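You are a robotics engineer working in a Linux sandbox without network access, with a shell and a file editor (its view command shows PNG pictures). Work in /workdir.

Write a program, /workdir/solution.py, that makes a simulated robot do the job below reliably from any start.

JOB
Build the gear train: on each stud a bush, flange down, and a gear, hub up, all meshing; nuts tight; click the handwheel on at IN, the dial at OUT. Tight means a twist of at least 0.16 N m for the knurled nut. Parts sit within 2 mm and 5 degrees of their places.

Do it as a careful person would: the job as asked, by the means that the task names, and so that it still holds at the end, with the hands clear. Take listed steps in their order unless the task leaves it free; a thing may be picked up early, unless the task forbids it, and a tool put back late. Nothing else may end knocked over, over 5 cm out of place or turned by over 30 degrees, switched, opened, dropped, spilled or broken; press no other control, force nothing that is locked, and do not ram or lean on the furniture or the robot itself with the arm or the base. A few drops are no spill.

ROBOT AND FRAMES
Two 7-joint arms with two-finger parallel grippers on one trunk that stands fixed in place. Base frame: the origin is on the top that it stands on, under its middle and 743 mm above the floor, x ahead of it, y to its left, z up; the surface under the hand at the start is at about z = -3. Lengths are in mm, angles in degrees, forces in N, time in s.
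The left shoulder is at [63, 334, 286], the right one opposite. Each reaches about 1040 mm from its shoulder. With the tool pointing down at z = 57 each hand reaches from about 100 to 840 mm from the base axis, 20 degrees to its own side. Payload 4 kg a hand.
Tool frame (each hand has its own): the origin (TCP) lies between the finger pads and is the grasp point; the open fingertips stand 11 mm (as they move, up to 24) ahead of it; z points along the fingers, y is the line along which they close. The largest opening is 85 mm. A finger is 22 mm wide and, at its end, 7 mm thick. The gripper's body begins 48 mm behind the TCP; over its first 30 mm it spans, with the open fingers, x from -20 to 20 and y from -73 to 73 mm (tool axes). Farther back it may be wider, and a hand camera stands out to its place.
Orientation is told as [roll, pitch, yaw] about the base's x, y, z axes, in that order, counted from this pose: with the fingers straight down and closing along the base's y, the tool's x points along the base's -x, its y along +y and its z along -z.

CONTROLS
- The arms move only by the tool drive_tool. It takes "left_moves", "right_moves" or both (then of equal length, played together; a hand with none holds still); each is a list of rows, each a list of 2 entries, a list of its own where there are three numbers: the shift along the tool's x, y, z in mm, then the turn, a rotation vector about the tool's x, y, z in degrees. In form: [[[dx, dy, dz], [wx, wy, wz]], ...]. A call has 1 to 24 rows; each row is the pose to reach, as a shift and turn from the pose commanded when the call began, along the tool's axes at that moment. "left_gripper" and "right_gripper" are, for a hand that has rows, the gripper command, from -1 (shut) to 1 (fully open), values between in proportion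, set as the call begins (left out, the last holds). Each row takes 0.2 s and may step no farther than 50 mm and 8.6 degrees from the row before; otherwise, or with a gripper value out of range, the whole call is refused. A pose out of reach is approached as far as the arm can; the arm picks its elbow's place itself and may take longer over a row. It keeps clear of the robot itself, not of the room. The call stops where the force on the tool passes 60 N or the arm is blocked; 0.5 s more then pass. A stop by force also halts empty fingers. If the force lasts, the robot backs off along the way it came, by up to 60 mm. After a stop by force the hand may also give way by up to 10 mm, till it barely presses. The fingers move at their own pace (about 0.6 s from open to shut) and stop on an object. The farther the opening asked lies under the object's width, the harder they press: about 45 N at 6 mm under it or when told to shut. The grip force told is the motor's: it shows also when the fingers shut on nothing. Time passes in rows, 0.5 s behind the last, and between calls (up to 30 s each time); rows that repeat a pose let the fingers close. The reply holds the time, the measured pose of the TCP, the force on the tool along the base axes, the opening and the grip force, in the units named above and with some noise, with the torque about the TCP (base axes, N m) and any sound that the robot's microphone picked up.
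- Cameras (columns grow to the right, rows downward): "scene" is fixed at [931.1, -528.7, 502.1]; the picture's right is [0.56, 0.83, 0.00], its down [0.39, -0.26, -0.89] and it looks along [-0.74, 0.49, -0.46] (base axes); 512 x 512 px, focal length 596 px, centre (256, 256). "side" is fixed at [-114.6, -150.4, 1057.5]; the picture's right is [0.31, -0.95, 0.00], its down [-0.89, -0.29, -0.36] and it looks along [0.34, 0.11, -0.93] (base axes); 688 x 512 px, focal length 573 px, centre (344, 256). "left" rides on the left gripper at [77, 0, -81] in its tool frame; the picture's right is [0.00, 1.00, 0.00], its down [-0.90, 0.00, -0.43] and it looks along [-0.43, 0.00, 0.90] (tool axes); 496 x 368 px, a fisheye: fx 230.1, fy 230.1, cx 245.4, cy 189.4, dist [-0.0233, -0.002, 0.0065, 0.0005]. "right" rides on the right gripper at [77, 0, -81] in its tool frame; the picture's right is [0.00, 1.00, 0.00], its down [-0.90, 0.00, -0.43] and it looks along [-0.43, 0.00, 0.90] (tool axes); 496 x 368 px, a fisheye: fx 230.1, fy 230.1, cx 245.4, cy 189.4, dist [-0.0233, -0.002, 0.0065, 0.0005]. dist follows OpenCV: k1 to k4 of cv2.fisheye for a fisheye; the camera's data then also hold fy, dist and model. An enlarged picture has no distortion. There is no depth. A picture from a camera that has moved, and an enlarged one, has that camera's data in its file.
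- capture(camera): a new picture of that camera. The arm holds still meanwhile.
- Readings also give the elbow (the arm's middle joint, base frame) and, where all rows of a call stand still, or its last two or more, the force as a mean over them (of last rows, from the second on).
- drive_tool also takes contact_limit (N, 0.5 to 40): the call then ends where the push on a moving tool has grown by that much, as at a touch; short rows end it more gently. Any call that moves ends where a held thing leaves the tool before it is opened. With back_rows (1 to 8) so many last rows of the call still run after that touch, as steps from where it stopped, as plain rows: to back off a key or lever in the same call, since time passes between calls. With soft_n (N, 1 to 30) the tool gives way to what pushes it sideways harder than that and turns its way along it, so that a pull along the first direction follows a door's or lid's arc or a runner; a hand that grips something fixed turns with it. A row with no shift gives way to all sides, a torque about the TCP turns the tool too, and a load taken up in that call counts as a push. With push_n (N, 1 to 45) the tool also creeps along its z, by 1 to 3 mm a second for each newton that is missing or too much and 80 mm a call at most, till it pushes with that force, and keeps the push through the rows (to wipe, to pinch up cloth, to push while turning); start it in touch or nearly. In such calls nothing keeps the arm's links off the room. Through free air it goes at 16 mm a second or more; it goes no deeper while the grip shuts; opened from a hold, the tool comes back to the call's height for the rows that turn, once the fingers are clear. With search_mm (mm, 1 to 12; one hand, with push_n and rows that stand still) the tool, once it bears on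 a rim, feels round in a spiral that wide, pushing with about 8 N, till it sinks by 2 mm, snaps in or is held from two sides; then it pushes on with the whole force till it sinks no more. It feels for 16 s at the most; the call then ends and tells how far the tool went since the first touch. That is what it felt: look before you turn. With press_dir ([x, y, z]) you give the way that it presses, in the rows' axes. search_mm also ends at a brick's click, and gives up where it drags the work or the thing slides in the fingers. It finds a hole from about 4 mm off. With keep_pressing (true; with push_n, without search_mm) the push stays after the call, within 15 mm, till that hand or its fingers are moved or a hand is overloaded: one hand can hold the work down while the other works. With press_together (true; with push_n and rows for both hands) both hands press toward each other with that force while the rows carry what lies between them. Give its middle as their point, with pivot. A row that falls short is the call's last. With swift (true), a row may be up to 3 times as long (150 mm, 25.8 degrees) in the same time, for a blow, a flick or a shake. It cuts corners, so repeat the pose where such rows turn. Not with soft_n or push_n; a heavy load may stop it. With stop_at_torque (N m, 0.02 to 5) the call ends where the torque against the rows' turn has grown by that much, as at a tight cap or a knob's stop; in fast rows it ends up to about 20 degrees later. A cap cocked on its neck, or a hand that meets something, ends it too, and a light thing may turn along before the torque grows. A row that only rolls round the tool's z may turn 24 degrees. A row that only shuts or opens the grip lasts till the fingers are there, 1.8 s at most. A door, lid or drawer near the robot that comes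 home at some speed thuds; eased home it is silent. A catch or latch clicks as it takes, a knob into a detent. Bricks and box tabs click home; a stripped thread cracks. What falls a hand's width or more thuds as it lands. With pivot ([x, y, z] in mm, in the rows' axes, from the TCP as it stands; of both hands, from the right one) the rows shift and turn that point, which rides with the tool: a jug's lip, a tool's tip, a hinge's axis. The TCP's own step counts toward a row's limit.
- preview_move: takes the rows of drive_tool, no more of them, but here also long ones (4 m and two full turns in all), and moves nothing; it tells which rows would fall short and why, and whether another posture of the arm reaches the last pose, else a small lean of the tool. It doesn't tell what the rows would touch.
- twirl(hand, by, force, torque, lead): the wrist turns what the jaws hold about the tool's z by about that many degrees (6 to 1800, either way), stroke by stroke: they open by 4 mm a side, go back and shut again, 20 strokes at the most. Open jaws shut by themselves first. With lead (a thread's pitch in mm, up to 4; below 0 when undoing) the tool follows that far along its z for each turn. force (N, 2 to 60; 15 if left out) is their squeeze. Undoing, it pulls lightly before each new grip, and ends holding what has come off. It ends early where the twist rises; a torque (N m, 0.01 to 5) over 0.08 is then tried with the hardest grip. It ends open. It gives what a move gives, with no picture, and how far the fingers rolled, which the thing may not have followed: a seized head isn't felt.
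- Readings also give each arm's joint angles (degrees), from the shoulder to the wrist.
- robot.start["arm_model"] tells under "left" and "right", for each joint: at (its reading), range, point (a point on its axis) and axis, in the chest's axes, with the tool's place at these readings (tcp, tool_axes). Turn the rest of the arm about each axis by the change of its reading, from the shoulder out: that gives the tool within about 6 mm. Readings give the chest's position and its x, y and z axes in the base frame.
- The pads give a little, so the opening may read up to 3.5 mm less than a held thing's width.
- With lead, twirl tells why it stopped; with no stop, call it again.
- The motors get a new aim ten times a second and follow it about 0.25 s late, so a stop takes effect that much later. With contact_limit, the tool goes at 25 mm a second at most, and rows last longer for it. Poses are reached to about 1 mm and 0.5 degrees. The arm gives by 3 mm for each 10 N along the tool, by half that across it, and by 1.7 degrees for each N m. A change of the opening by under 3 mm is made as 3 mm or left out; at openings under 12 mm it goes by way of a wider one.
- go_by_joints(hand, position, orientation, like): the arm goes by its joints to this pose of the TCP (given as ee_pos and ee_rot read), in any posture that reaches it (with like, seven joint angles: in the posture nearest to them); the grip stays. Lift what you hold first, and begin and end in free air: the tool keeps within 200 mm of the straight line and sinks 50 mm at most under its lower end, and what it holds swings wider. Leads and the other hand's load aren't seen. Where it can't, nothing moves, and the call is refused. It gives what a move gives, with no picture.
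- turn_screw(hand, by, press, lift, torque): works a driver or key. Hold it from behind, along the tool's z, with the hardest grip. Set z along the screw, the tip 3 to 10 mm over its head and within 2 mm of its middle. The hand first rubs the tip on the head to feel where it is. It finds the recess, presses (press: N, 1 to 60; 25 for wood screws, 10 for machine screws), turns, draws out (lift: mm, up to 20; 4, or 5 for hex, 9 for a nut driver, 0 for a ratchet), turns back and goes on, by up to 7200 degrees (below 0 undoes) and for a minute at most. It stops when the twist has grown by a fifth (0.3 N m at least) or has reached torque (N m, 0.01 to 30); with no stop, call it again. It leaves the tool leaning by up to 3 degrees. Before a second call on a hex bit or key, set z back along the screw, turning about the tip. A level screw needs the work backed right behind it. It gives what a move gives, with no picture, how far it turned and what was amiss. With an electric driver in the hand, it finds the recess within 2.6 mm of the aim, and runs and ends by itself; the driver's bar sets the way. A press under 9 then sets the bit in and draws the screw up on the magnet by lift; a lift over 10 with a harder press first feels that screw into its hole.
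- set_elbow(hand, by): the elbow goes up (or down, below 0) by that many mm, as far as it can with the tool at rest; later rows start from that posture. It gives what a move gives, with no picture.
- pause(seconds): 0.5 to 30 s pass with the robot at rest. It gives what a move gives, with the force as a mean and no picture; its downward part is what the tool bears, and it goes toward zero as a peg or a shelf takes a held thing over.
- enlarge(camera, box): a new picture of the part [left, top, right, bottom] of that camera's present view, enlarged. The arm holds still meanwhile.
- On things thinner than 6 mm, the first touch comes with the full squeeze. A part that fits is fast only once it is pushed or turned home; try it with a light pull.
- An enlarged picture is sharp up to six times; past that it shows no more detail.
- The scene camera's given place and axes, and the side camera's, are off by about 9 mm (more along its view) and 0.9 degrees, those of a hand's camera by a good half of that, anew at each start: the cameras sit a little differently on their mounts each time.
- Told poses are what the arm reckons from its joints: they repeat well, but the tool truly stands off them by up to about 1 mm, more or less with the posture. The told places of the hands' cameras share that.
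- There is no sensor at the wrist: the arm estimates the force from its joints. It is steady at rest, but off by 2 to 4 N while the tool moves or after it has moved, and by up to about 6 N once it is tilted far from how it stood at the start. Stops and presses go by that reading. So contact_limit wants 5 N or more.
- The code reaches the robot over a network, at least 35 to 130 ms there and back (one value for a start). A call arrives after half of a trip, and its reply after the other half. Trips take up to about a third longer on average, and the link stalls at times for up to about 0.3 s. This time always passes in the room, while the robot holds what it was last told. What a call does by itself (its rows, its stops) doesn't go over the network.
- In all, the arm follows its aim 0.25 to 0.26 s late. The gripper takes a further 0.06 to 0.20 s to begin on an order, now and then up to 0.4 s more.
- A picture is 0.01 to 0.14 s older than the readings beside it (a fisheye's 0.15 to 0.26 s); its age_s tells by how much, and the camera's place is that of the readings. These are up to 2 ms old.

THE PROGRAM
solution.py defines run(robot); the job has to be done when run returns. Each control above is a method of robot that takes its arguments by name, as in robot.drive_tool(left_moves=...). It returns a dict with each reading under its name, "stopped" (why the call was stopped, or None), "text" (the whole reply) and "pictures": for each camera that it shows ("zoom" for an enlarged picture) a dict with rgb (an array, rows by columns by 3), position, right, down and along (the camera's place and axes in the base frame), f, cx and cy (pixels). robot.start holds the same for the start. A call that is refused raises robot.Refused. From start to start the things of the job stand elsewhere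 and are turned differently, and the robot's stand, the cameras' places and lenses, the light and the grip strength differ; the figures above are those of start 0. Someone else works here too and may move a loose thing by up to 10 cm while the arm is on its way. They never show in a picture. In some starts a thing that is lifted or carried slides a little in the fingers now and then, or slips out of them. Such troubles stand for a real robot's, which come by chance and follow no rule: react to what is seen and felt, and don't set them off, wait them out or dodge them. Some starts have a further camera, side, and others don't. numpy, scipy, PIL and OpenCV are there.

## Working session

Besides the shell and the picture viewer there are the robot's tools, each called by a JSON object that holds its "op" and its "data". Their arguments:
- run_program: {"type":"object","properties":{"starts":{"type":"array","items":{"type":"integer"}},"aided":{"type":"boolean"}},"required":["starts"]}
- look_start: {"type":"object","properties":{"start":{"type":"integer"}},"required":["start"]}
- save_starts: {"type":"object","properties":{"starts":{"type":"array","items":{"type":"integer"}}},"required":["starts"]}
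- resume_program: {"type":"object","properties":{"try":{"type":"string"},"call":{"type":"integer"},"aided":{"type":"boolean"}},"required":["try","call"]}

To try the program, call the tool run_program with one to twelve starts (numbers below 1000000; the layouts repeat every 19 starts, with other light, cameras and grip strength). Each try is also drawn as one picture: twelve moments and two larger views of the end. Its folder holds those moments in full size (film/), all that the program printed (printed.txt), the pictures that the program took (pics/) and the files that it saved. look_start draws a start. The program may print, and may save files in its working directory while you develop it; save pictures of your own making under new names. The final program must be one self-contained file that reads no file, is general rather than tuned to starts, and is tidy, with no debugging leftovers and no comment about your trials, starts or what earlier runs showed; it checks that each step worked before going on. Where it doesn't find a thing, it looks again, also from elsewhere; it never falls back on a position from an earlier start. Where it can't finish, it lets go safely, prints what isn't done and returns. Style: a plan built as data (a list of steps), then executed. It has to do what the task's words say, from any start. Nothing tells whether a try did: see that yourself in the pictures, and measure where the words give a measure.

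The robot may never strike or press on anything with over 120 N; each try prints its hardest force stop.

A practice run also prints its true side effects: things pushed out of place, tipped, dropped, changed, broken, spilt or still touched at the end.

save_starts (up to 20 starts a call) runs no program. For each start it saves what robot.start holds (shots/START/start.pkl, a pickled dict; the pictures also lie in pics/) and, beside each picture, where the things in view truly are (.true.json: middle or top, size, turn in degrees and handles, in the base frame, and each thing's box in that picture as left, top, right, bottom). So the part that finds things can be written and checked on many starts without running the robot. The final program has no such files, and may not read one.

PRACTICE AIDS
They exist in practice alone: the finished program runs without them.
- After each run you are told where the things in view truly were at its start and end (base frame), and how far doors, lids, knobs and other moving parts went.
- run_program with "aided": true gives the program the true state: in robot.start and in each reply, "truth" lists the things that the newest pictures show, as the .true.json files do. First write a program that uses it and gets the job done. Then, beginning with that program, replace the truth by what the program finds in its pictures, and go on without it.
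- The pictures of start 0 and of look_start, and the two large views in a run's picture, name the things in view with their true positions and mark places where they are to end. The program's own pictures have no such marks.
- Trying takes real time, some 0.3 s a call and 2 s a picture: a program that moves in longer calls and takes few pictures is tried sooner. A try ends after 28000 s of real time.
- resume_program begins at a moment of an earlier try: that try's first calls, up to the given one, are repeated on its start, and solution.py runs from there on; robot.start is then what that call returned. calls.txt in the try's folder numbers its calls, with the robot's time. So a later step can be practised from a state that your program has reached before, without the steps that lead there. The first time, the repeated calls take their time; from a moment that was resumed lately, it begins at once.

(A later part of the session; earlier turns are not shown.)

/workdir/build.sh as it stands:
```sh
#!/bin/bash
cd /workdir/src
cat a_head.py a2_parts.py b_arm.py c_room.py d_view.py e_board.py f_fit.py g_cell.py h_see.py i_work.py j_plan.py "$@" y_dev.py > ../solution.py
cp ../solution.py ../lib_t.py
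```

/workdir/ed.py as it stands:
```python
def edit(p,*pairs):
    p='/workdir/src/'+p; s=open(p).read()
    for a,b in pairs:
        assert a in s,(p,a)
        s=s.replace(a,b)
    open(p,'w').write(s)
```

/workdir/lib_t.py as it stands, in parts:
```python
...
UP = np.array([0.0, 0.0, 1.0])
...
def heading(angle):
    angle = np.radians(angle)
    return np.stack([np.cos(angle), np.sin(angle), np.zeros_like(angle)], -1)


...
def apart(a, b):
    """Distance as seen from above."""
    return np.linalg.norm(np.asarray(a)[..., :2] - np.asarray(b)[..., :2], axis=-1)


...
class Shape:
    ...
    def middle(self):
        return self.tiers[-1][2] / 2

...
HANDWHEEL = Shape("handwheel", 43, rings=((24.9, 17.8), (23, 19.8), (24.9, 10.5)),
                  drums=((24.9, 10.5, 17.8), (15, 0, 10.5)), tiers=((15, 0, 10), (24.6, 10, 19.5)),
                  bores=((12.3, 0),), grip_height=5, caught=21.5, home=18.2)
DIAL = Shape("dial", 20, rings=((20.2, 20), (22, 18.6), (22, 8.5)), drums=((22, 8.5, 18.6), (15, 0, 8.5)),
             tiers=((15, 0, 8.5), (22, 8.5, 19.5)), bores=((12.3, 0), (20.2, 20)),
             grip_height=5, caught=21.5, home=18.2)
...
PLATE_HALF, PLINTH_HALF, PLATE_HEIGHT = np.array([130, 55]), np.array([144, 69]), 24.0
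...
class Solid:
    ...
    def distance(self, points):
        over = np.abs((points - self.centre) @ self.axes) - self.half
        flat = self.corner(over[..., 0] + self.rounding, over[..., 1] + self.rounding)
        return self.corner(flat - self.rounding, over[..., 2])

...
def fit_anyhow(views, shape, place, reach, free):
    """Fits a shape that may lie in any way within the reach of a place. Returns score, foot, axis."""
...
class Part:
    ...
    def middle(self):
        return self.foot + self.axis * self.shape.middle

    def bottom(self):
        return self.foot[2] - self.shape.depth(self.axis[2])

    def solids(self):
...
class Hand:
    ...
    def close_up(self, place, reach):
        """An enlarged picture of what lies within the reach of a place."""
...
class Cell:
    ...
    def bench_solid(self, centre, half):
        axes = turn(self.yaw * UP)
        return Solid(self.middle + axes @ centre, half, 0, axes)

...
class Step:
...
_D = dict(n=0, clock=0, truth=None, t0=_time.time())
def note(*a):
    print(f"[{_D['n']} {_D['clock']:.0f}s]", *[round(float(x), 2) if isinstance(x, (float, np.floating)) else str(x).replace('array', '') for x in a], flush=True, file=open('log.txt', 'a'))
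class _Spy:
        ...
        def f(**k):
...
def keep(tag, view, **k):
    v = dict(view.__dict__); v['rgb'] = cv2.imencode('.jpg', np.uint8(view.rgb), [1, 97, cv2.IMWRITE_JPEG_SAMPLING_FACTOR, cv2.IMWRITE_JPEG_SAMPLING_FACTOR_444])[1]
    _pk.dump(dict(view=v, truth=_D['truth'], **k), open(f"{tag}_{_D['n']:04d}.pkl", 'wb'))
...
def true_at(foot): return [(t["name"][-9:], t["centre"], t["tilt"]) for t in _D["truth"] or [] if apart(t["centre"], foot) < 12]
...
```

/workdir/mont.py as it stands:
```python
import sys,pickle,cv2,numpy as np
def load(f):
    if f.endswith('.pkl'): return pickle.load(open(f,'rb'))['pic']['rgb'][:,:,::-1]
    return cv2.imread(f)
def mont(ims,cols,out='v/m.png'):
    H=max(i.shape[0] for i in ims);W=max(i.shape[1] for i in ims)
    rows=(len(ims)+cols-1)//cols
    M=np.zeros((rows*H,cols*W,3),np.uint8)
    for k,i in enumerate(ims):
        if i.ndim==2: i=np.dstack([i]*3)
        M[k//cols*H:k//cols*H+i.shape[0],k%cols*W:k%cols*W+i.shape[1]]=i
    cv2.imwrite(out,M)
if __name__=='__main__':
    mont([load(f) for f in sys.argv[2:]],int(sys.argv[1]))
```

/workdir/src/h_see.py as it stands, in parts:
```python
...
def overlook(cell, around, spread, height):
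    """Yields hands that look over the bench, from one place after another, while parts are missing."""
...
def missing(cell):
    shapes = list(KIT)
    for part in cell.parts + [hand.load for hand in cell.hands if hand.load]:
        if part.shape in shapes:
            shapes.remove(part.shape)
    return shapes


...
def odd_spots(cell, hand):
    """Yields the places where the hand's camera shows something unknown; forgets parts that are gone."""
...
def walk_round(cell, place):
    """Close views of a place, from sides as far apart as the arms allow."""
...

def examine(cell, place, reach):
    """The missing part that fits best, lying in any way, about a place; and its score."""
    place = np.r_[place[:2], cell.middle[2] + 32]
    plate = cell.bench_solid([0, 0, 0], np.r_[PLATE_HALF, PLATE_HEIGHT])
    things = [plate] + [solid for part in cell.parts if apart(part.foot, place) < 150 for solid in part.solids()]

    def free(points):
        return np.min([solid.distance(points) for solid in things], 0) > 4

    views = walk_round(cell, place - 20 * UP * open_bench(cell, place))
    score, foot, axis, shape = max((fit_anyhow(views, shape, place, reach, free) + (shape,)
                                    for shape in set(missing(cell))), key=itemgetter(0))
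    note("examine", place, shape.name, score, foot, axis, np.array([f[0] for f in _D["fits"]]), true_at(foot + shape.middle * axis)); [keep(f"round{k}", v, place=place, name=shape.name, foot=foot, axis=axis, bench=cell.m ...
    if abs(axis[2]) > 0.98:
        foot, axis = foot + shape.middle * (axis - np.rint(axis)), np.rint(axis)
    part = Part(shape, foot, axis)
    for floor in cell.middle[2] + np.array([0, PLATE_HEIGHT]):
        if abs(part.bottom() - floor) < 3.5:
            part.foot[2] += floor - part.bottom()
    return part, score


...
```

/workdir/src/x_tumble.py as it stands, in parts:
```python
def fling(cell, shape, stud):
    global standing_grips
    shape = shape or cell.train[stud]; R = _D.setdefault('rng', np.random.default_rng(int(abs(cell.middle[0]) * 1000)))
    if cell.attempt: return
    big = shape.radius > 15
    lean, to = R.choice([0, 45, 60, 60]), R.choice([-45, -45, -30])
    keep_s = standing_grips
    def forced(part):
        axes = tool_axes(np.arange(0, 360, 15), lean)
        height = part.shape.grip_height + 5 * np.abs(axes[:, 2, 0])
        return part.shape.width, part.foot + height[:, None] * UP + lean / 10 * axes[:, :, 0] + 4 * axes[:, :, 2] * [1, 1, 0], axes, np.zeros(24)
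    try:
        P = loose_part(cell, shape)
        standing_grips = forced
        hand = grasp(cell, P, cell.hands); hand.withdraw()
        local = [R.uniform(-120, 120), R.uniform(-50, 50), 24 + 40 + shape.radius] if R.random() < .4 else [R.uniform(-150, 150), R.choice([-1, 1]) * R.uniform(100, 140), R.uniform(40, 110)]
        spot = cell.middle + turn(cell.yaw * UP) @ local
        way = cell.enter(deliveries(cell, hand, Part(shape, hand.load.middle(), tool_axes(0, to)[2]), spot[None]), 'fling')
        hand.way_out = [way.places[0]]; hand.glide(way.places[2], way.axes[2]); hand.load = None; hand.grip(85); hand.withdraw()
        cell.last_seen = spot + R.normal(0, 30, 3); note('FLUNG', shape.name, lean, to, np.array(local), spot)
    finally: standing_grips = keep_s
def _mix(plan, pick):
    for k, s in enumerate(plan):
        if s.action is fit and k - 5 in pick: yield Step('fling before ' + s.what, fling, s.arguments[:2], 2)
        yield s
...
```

```bash
cd /workdir && cut -c1-260 runs/019_start5/log.txt | head -70
```

```text
[260 312s] ===== bush on stud 3
[263 316s] TILTED gear bush [166.0, 97.0, 194.0] 13
[263 316s] suspects [240.3  178.22 111.81] 0[-120.   74.] 15[-118.  172.] 30[ 115. -266.] 45[72.  7.] 60[ 22. 247.] 75[ 92. 157.] 90[ 175. -226.] 105[95. 27.]
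[279 354s] examine [247.39 206.99  25.91] bush 0.3 [274.58 264.42  43.8 ] [0.   0.57 0.82] [0.29 0.28 0.26 0.28 0.3  0.29] []
[282 387s] suspects [240.3  178.22 111.81] 0[-120.   74.] 15[-118.  172.] 30[ 115. -266.] 45[72.  7.] 60[ 22. 247.] 75[ 92. 157.] 90[ 175. -226.] 105[95. 27.] 0[137. 488.] 15[107. 398.] 30[244. 488.] 45[74.  8.] 60[64. 38.] 75[ 82. 236.] 90[212. 343.]
[292 409s] REFUSED go_by_joints it found no way there; nothing moved
[292 409s] refused leg right [-113.7  -24.6  -17.8   49.    31.7  109.2  -57.4] [-124.79  -74.78  -37.47   53.57   62.98  107.11  -18.41] [ -48.7  -461.55  770.75  208.06  -24.47  748.73] 135.7
[298 421s] TILTED gear bush [129.0, 138.0, 158.0] 25
[303 431s] TILTED gear bush [237.0, 202.0, 114.0] 25
[303 431s] examine [248.61 137.01  25.91] bush 0.25 [204.77  95.2   11.66] [ 0.08 -0.52  0.85] [0.24 0.25 0.25 0.21 0.22 0.23] []
[313 482s] suspects [240.3  178.22 111.81] 0[-120.   74.] 15[-118.  172.] 30[ 115. -266.] 45[72.  7.] 60[ 22. 247.] 75[ 92. 157.] 90[ 175. -226.] 105[95. 27.] 0[137. 488.] 15[107. 398.] 30[244. 488.] 45[74.  8.] 60[64. 38.] 75[ 82. 236.] 90[212. 343.] 0[552. 6
[320 502s] REFUSED go_by_joints it found no way there; nothing moved
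[320 502s] refused leg right [146.2  14.7 -28.3  56.7   9.9  83.8  56. ] [101.74 -45.28 -41.61  77.86  40.16  87.15 102.03] [-448.79 -193.79  525.65  -54.18 -252.66  753.82] 46.58
[325 513s] TILTED gear bush [185.0, 174.0, 158.0] 25
[331 522s] examine [246.17 276.98  25.91] bush 0.29 [297.1  255.52   8.3 ] [ 0.83 -0.04 -0.56] [0.29 0.26 0.24 0.27 0.24 0.29] []
[337 564s] suspects [240.3  178.22 111.81] 0[-120.   74.] 15[-118.  172.] 30[ 115. -266.] 45[72.  7.] 60[ 22. 247.] 75[ 92. 157.] 90[ 175. -226.] 105[95. 27.] 0[137. 488.] 15[107. 398.] 30[244. 488.] 45[74.  8.] 60[64. 38.] 75[ 82. 236.] 90[212. 343.] 0[552. 6
[344 580s]    go_by_joints {'stopped': 'stopped (right hand): the held thing left the tool (M)', 'heard': 'thud', 'stopped (right hand)': 'the held thing left the tool (M)'}
[344 580s] TROUBLE bush on stud 3 stopped (right hand): the held thing left the tool; the commanded pose is now the measured one
[344 580s] ===== bush on stud 3
[347 584s] TILTED gear bush [525.0, -190.0, 3.0] 99
[347 584s] suspects [240.3  178.22 111.81] 0[ 237. -200.] 15[ 227. -170.] 30[ 245. -230.] 45[70. 10.] 60[282. -22.] 75[ 212. -217.] 90[60. 40.] 105[127. 335.]
[364 622s] examine [247.39 206.99  25.91] bush 0.24 [197.99 244.64  23.14] [-0.69  0.11  0.71] [0.23 0.23 0.24 0.22 0.19 0.19] []
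[367 660s] suspects [240.3  178.22 111.81] 0[ 237. -200.] 15[ 227. -170.] 30[ 245. -230.] 45[70. 10.] 60[282. -22.] 75[ 212. -217.] 90[60. 40.] 105[127. 335.] 0[ 536. -167.] 15[74.  6.] 30[ 631. -164.] 45[66. 36.] 60[409.   8.] 75[126. 291.] 90[556. 113.]
[397 735s] examine [248.61 137.01  25.91] bush 0.29 [197.14  89.77  15.25] [ 0.75 -0.02  0.66] [0.29 0.27 0.28 0.27 0.21 0.26] []
[400 771s] suspects [240.3  178.22 111.81] 0[ 237. -200.] 15[ 227. -170.] 30[ 245. -230.] 45[70. 10.] 60[282. -22.] 75[ 212. -217.] 90[60. 40.] 105[127. 335.] 0[ 536. -167.] 15[74.  6.] 30[ 631. -164.] 45[66. 36.] 60[409.   8.] 75[126. 291.] 90[556. 113.] 0[51
[417 810s] examine [246.17 276.98  25.91] bush 0.31 [240.43 282.57  38.76] [-0.06 -0.67 -0.74] [0.29 0.3  0.29 0.27 0.31 0.27] []
[420 845s] suspects [240.3  178.22 111.81] 0[ 237. -200.] 15[ 227. -170.] 30[ 245. -230.] 45[70. 10.] 60[282. -22.] 75[ 212. -217.] 90[60. 40.] 105[127. 335.] 0[ 536. -167.] 15[74.  6.] 30[ 631. -164.] 45[66. 36.] 60[409.   8.] 75[126. 291.] 90[556. 113.] 0[51
[443 902s] examine [249.83  67.02  25.91] bush 0.27 [203.8   60.78  22.54] [-0.01  1.   -0.04] [0.26 0.27 0.23 0.25 0.21 0.24] []
[452 947s] suspects [240.3  178.22 111.81] 0[ 237. -200.] 15[ 227. -170.] 30[ 245. -230.] 45[70. 10.] 60[282. -22.] 75[ 212. -217.] 90[60. 40.] 105[127. 335.] 0[ 536. -167.] 15[74.  6.] 30[ 631. -164.] 45[66. 36.] 60[409.   8.] 75[126. 291.] 90[556. 113.] 0[51
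[469 987s] examine [335.57  32.05  25.91] bush 0.26 [308.1   51.7    0.24] [ 0.38 -0.93  0.01] [0.22 0.22 0.26 0.21 0.22 0.19] []
[476 1028s] suspects [240.3  178.22 111.81] 0[ 237. -200.] 15[ 227. -170.] 30[ 245. -230.] 45[70. 10.] 60[282. -22.] 75[ 212. -217.] 90[60. 40.] 105[127. 335.] 0[ 536. -167.] 15[74.  6.] 30[ 631. -164.] 45[66. 36.] 60[409.   8.] 75[126. 291.] 90[556. 113.] 0[5
[500 1086s] examine [294.12 327.09  25.91] bush 0.32 [283.47 260.81  49.86] [-0.78 -0.   -0.63] [0.32 0.27 0.26 0.3  0.25 0.24] []
[511 1144s] suspects [240.3  178.22 111.81] 0[ 237. -200.] 15[ 227. -170.] 30[ 245. -230.] 45[70. 10.] 60[282. -22.] 75[ 212. -217.] 90[60. 40.] 105[127. 335.] 0[ 536. -167.] 15[74.  6.] 30[ 631. -164.] 45[66. 36.] 60[409.   8.] 75[126. 291.] 90[556. 113.] 0[5
[528 1185s] examine [200.57  -7.95  25.91] bush 0.3 [215.93  46.73   8.13] [ 0.12 -0.81 -0.57] [0.3  0.27 0.3  0.25 0.27 0.27] []
[535 1230s] suspects [240.3  178.22 111.81] 0[ 237. -200.] 15[ 227. -170.] 30[ 245. -230.] 45[70. 10.] 60[282. -22.] 75[ 212. -217.] 90[60. 40.] 105[127. 335.] 0[ 536. -167.] 15[74.  6.] 30[ 631. -164.] 45[66. 36.] 60[409.   8.] 75[126. 291.] 90[556. 113.] 0[5
[551 1270s] examine [225.76 329.21  25.91] bush 0.27 [177.98 306.76   4.91] [ 0.89 -0.01 -0.46] [0.24 0.22 0.23 0.26 0.23 0.27] []
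[559 1312s] suspects [240.3  178.22 111.81] 0[ 237. -200.] 15[ 227. -170.] 30[ 245. -230.] 45[70. 10.] 60[282. -22.] 75[ 212. -217.] 90[60. 40.] 105[127. 335.] 0[ 536. -167.] 15[74.  6.] 30[ 631. -164.] 45[66. 36.] 60[409.   8.] 75[126. 291.] 90[556. 113.] 0[5
[571 1341s] real time 1201.2
```

```bash
cd /workdir && grep -B3 -A4 "left the tool" runs/016_start5/log.txt | cut -c1-250 | head -30; sed -n '250,262p' runs/016_start5/calls.txt | cut -c1-300; ls runs/019_start5 | head -30; ls runs/019_start5/pics | head
```

```text
[246 298s] take bush right [405.35 -95.62  -6.09] lean 0.0 44.31
[249 300s] recognise bush [404.5  -95.36  -6.09] [0.9  0.28 0.41 0.11 0.13] 0.77
[254 306s] gripped 13.6 [ 0.34  0.1  32.19] [ 0.64  0.45 32.19] 0.75 true [('gear bush', ([ 1.09,  0.41, 32.1 ]), 0, 165.0)]
[257 312s]    go_by_joints {'stopped': 'stopped (right hand): the held thing left the tool (M)', 'heard': 'thud', 'stopped (right hand)': 'the held thing left the tool (M)'}
[257 312s] TROUBLE bush on stud 3 the bush is not in the fingers any more
[257 312s] dropped at [240.3  178.22 111.81] [ -6.35  -7.59 117.9 ]
[257 312s] ===== bush on stud 3
[260 322s] TILTED gear bush [235.0, 142.0, 27.0] 99
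250 301.5 s drive_tool
251 304.4 s drive_tool
252 305.4 s drive_tool
253 306.4 s pause
254 306.5 s enlarge
255 307.7 s drive_tool
256 308.9 s drive_tool
257 311.5 s go_by_joints
258 321.4 s go_by_joints
259 322.4 s pause
260 322.5 s capture
261 322.9 s enlarge
262 323.3 s enlarge
arm_model.pkl
calls.txt
film
film.png
log.txt
pics
printed.txt
round0_0279.pkl
round0_0303.pkl
round0_0331.pkl
round0_0364.pkl
round0_0397.pkl
round0_0417.pkl
round0_0443.pkl
round0_0469.pkl
round0_0500.pkl
round0_0528.pkl
round0_0551.pkl
round1_0279.pkl
round1_0303.pkl
round1_0331.pkl
round1_0364.pkl
round1_0397.pkl
round1_0417.pkl
round1_0443.pkl
round1_0469.pkl
round1_0500.pkl
round1_0528.pkl
round1_0551.pkl
round2_0279.pkl
294_left.json
294_left.png
295_right.json
295_right.png
299_right.json
299_right.png
302_zoom.json
302_zoom.png
308_zoom.json
308_zoom.png
```

```bash
cd /workdir && grep -H "left the tool" runs/0*/log.txt | grep -v TROUBLE | cut -c1-170; grep -H "dropped at" runs/01[5-9]*/log.txt | cut -c1-150
```

```text
runs/008_start10/log.txt:[330 367s]    drive_tool {'stopped': 'stopped in row 3 (left hand): the held thing left the tool; the commanded pose is now the measured one', 's
runs/009_start10/log.txt:[333 368s]    drive_tool {'stopped': 'stopped in row 3 (left hand): the held thing left the tool (M)'}
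runs/009_start10/log.txt:[433 463s]    drive_tool {'stopped': 'stopped in row 3 (left hand): the held thing left the tool (M)'}
runs/010_start3/log.txt:[365 412s]    drive_tool {'stopped': 'stopped in row 3 (right hand): the held thing left the tool (M)'}
runs/010_start3/log.txt:[814 1522s]    go_by_joints {'stopped': 'stopped (right hand): the held thing left the tool (M)', 'heard': 'thud', 'stopped (right hand)': 'the he
runs/010_start7/log.txt:[330 436s]    drive_tool {'stopped': 'stopped in row 3 (right hand): the held thing left the tool (M)', 'heard': 'thud'}
runs/016_start1/log.txt:[459 685s]    drive_tool {'stopped': 'stopped in row 3 (left hand): the held thing left the tool (M)'}
runs/016_start1/log.txt:[485 711s]    drive_tool {'stopped': 'stopped in row 3 (left hand): the held thing left the tool (M)', 'heard': 'thud'}
runs/016_start11/log.txt:[433 497s]    drive_tool {'stopped': 'stopped in row 3 (left hand): the held thing left the tool (M)'}
runs/016_start16/log.txt:[843 1604s]    drive_tool {'stopped': 'stopped in row 3 (right hand): the held thing left the tool (M)', 'heard': 'thud'}
runs/016_start5/log.txt:[257 312s]    go_by_joints {'stopped': 'stopped (right hand): the held thing left the tool (M)', 'heard': 'thud', 'stopped (right hand)': 'the hel
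runs/016_start6/log.txt:[203 213s]    drive_tool {'stopped': 'stopped in row 3 (left hand): the held thing left the tool (M)', 'heard': 'thud'}
runs/016_start6/log.txt:[204 214s]    go_by_joints {'stopped': 'stopped (left hand): the held thing left the tool (M)', 'stopped (left hand)': 'the held thing left the to
runs/016_start6/log.txt:[312 345s]    go_by_joints {'stopped': 'stopped (left hand): the held thing left the tool (M)', 'heard': 'thud', 'stopped (left hand)': 'the held 
runs/016_start9/log.txt:[701 863s]    drive_tool {'stopped': 'stopped in row 3 (right hand): the held thing left the tool (M)', 'stops so far': '1, the hardest at 71 N'}
runs/017_start3/log.txt:[206 219s]    go_by_joints {'stopped': 'stopped (right hand): the held thing left the tool (M)', 'stopped (right hand)': 'the held thing left the 
runs/017_start3/log.txt:[317 368s]    drive_tool {'stopped': 'stopped in row 3 (right hand): the held thing left the tool (M)'}
runs/017_start7/log.txt:[648 1008s]    go_by_joints {'stopped': 'stopped (right hand): the held thing left the tool (M)', 'heard': 'thud', 'stopped (right hand)': 'the he
runs/017_start7/log.txt:[669 1048s]    drive_tool {'stopped': 'stopped in row 3 (left hand): the held thing left the tool (M)'}
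runs/019_start5/log.txt:[344 580s]    go_by_joints {'stopped': 'stopped (right hand): the held thing left the tool (M)', 'heard': 'thud', 'stopped (right hand)': 'the hel
runs/016_start1/log.txt:[459 685s] dropped at [522.68 -23.3   55.85] [-244.31   46.3    56.19]
runs/016_start1/log.txt:[485 711s] dropped at [523.26 -24.05 120.05] [-244.84   47.09  120.39]
runs/016_start11/log.txt:[433 497s] dropped at [120.02 -15.71  50.61] [-275.98  -24.71   53.79]
runs/016_start16/log.txt:[843 1604s] dropped at [220.05 101.19 116.7 ] [  92.19 -123.81  123.77]
runs/016_start5/log.txt:[257 312s] dropped at [240.3  178.22 111.81] [ -6.35  -7.59 117.9 ]
runs/016_start6/log.txt:[203 213s] dropped at [218.35 -96.44 110.44] [186.26  91.95 120.1 ]
runs/016_start6/log.txt:[312 345s] dropped at [293.18  -4.19 109.64] [101.46   8.76 119.3 ]
runs/016_start9/log.txt:[701 863s] dropped at [ 455.23 -122.71   52.2 ] [ 92.3  111.14  56.  ]
runs/017_start3/log.txt:[207 220s] dropped at [183.26  85.46 114.29] [-50.68  14.38 119.09]
runs/017_start3/log.txt:[318 369s] dropped at [ 163.26 -413.25   40.47] [445.89 -36.02  45.27]
```

```bash
cd /workdir && python mont.py 3 runs/019_start5/pics/294_left.png runs/019_start5/pics/295_right.png runs/019_start5/pics/299_right.png; sed -n '255,264p' runs/019_start5/calls.txt; head -5 runs/019_start5/calls.txt
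```

```text
255 307.7 s drive_tool
256 308.9 s drive_tool
257 311.3 s go_by_joints
258 311.4 s capture
259 311.4 s capture
260 312.5 s pause
261 315.2 s go_by_joints
262 316.2 s pause
263 316.3 s capture
264 320.8 s go_by_joints
1 0.1 s capture
2 0.5 s capture
3 1.0 s capture
4 1.5 s capture
5 5.8 s go_by_joints
```

View /workdir/v/m.png

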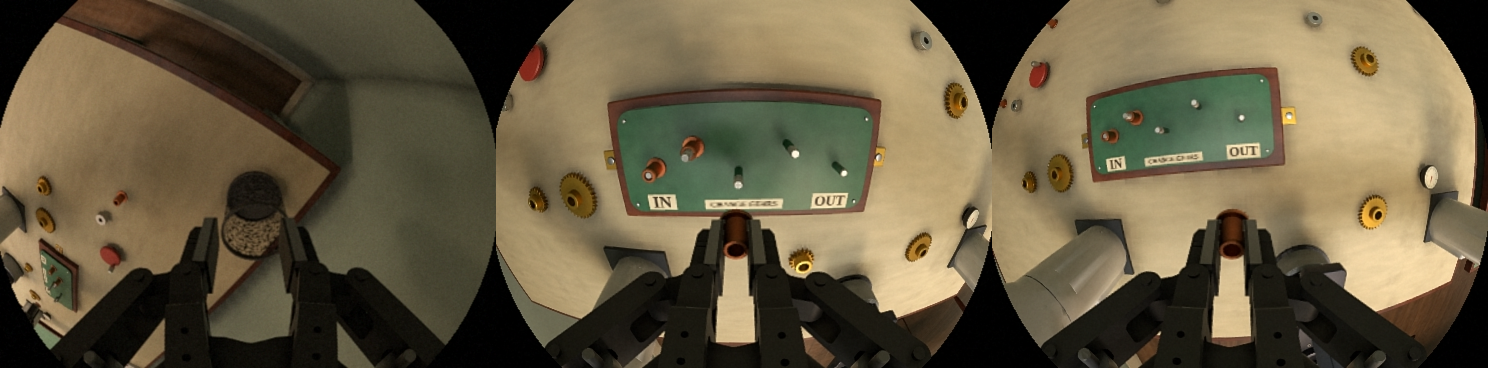

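```bash
cd /workdir && python - <<'E'
from ed import edit
s=open('src/h_see.py').read()
s=s[:s.index('def examine(')]+'''def identify(cell, views, place, reach):
    """The missing part that fits the views best, lying in any way about a place; and its score."""
    place = np.r_[place[:2], cell.middle[2] + 32]
    plate = cell.bench_solid([0, 0, 0], np.r_[PLATE_HALF, PLATE_HEIGHT])
    things = [plate] + [solid for part in cell.parts if apart(part.foot, place) < 150 for solid in part.solids()]

    def free(points):
        return np.min([solid.distance(points) for solid in things], 0) > 4

    score, foot, axis, shape = max((fit_anyhow(views, shape, place, reach, free) + (shape,)
                                    for shape in set(missing(cell))), key=itemgetter(0))
    note("examine" if len(views) > 1 else "   spot", place, shape.name, score, foot, axis, np.array([f[0] for f in _D["fits"]]), true_at(foot + shape.middle * axis)); [keep(f"round{k}", v, place=place, name=shape.name, foot=foot, axis=axis, bench=cell.middle[2]) for k, v in enumerate(views) if len(views) > 1]
    if abs(axis[2]) > 0.98:
        foot, axis = foot + shape.middle * (axis - np.rint(axis)), np.rint(axis)
    part = Part(shape, foot, axis)
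    for floor in cell.middle[2] + np.array([0, PLATE_HEIGHT]):
        if abs(part.bottom() - floor) < 3.5:
            part.foot[2] += floor - part.bottom()
    return part, score


def hunt(cell, around):
    """Looks for parts that went missing near a place: where something odd shows on the bench,
    on the board, and beside the other parts."""
    suspects = [(50, cell.middle + x * heading(cell.yaw) + 35 * UP) for x in (-105, -35, 35, 105)]
    suspects += [(140, part.middle()) for part in cell.parts if part.stud is None]
    examined = []
    for hand in overlook(cell, around, 150, 330):
        for place in odd_spots(cell, hand):
            if all(apart(place, old) > 12 for _, old in suspects):
                score = identify(cell, [hand.close_up(place, 80)], place, 0)[1]
                suspects.append((1000 * (0.5 - score), place))
        costs = [cost + apart(place, around) / 2 + sum(300 * (apart(place, old) < 45) for old in examined)
                 for cost, place in suspects]
        examined.append(suspects[np.argmin(costs)][1])
        part, score = identify(cell, walk_round(cell, examined[-1]), examined[-1], 48)
        if 0.33 < score < 0.5 and apart(part.middle(), examined[-1]) > 35:
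            part, score = identify(cell, walk_round(cell, part.middle()), part.middle(), 0)
        if score > 0.42 - len(examined) / 200:
            cell.parts.append(part)

'''
open('src/h_see.py','w').write(s)
s=open('src/x_tumble.py').read()
s=s[:s.index('def _mix')]+'''def _mix(plan):
    for k, s in enumerate(plan):
        if s.action is fit: yield Step('fling before ' + s.what, fling, s.arguments[:2], 2)
        yield s
PLAN = list(_mix(PLAN)); CAP = 5400
'''
s=s.replace("    if cell.attempt: return\n","    if cell.attempt or R.random() > (.9 if shape in (DIAL, HANDWHEEL) else .3): return\n")
open('src/x_tumble.py','w').write(s)
E
./build.sh x_tumble.py && python -c "import solution"
```

```text
(no output)
```

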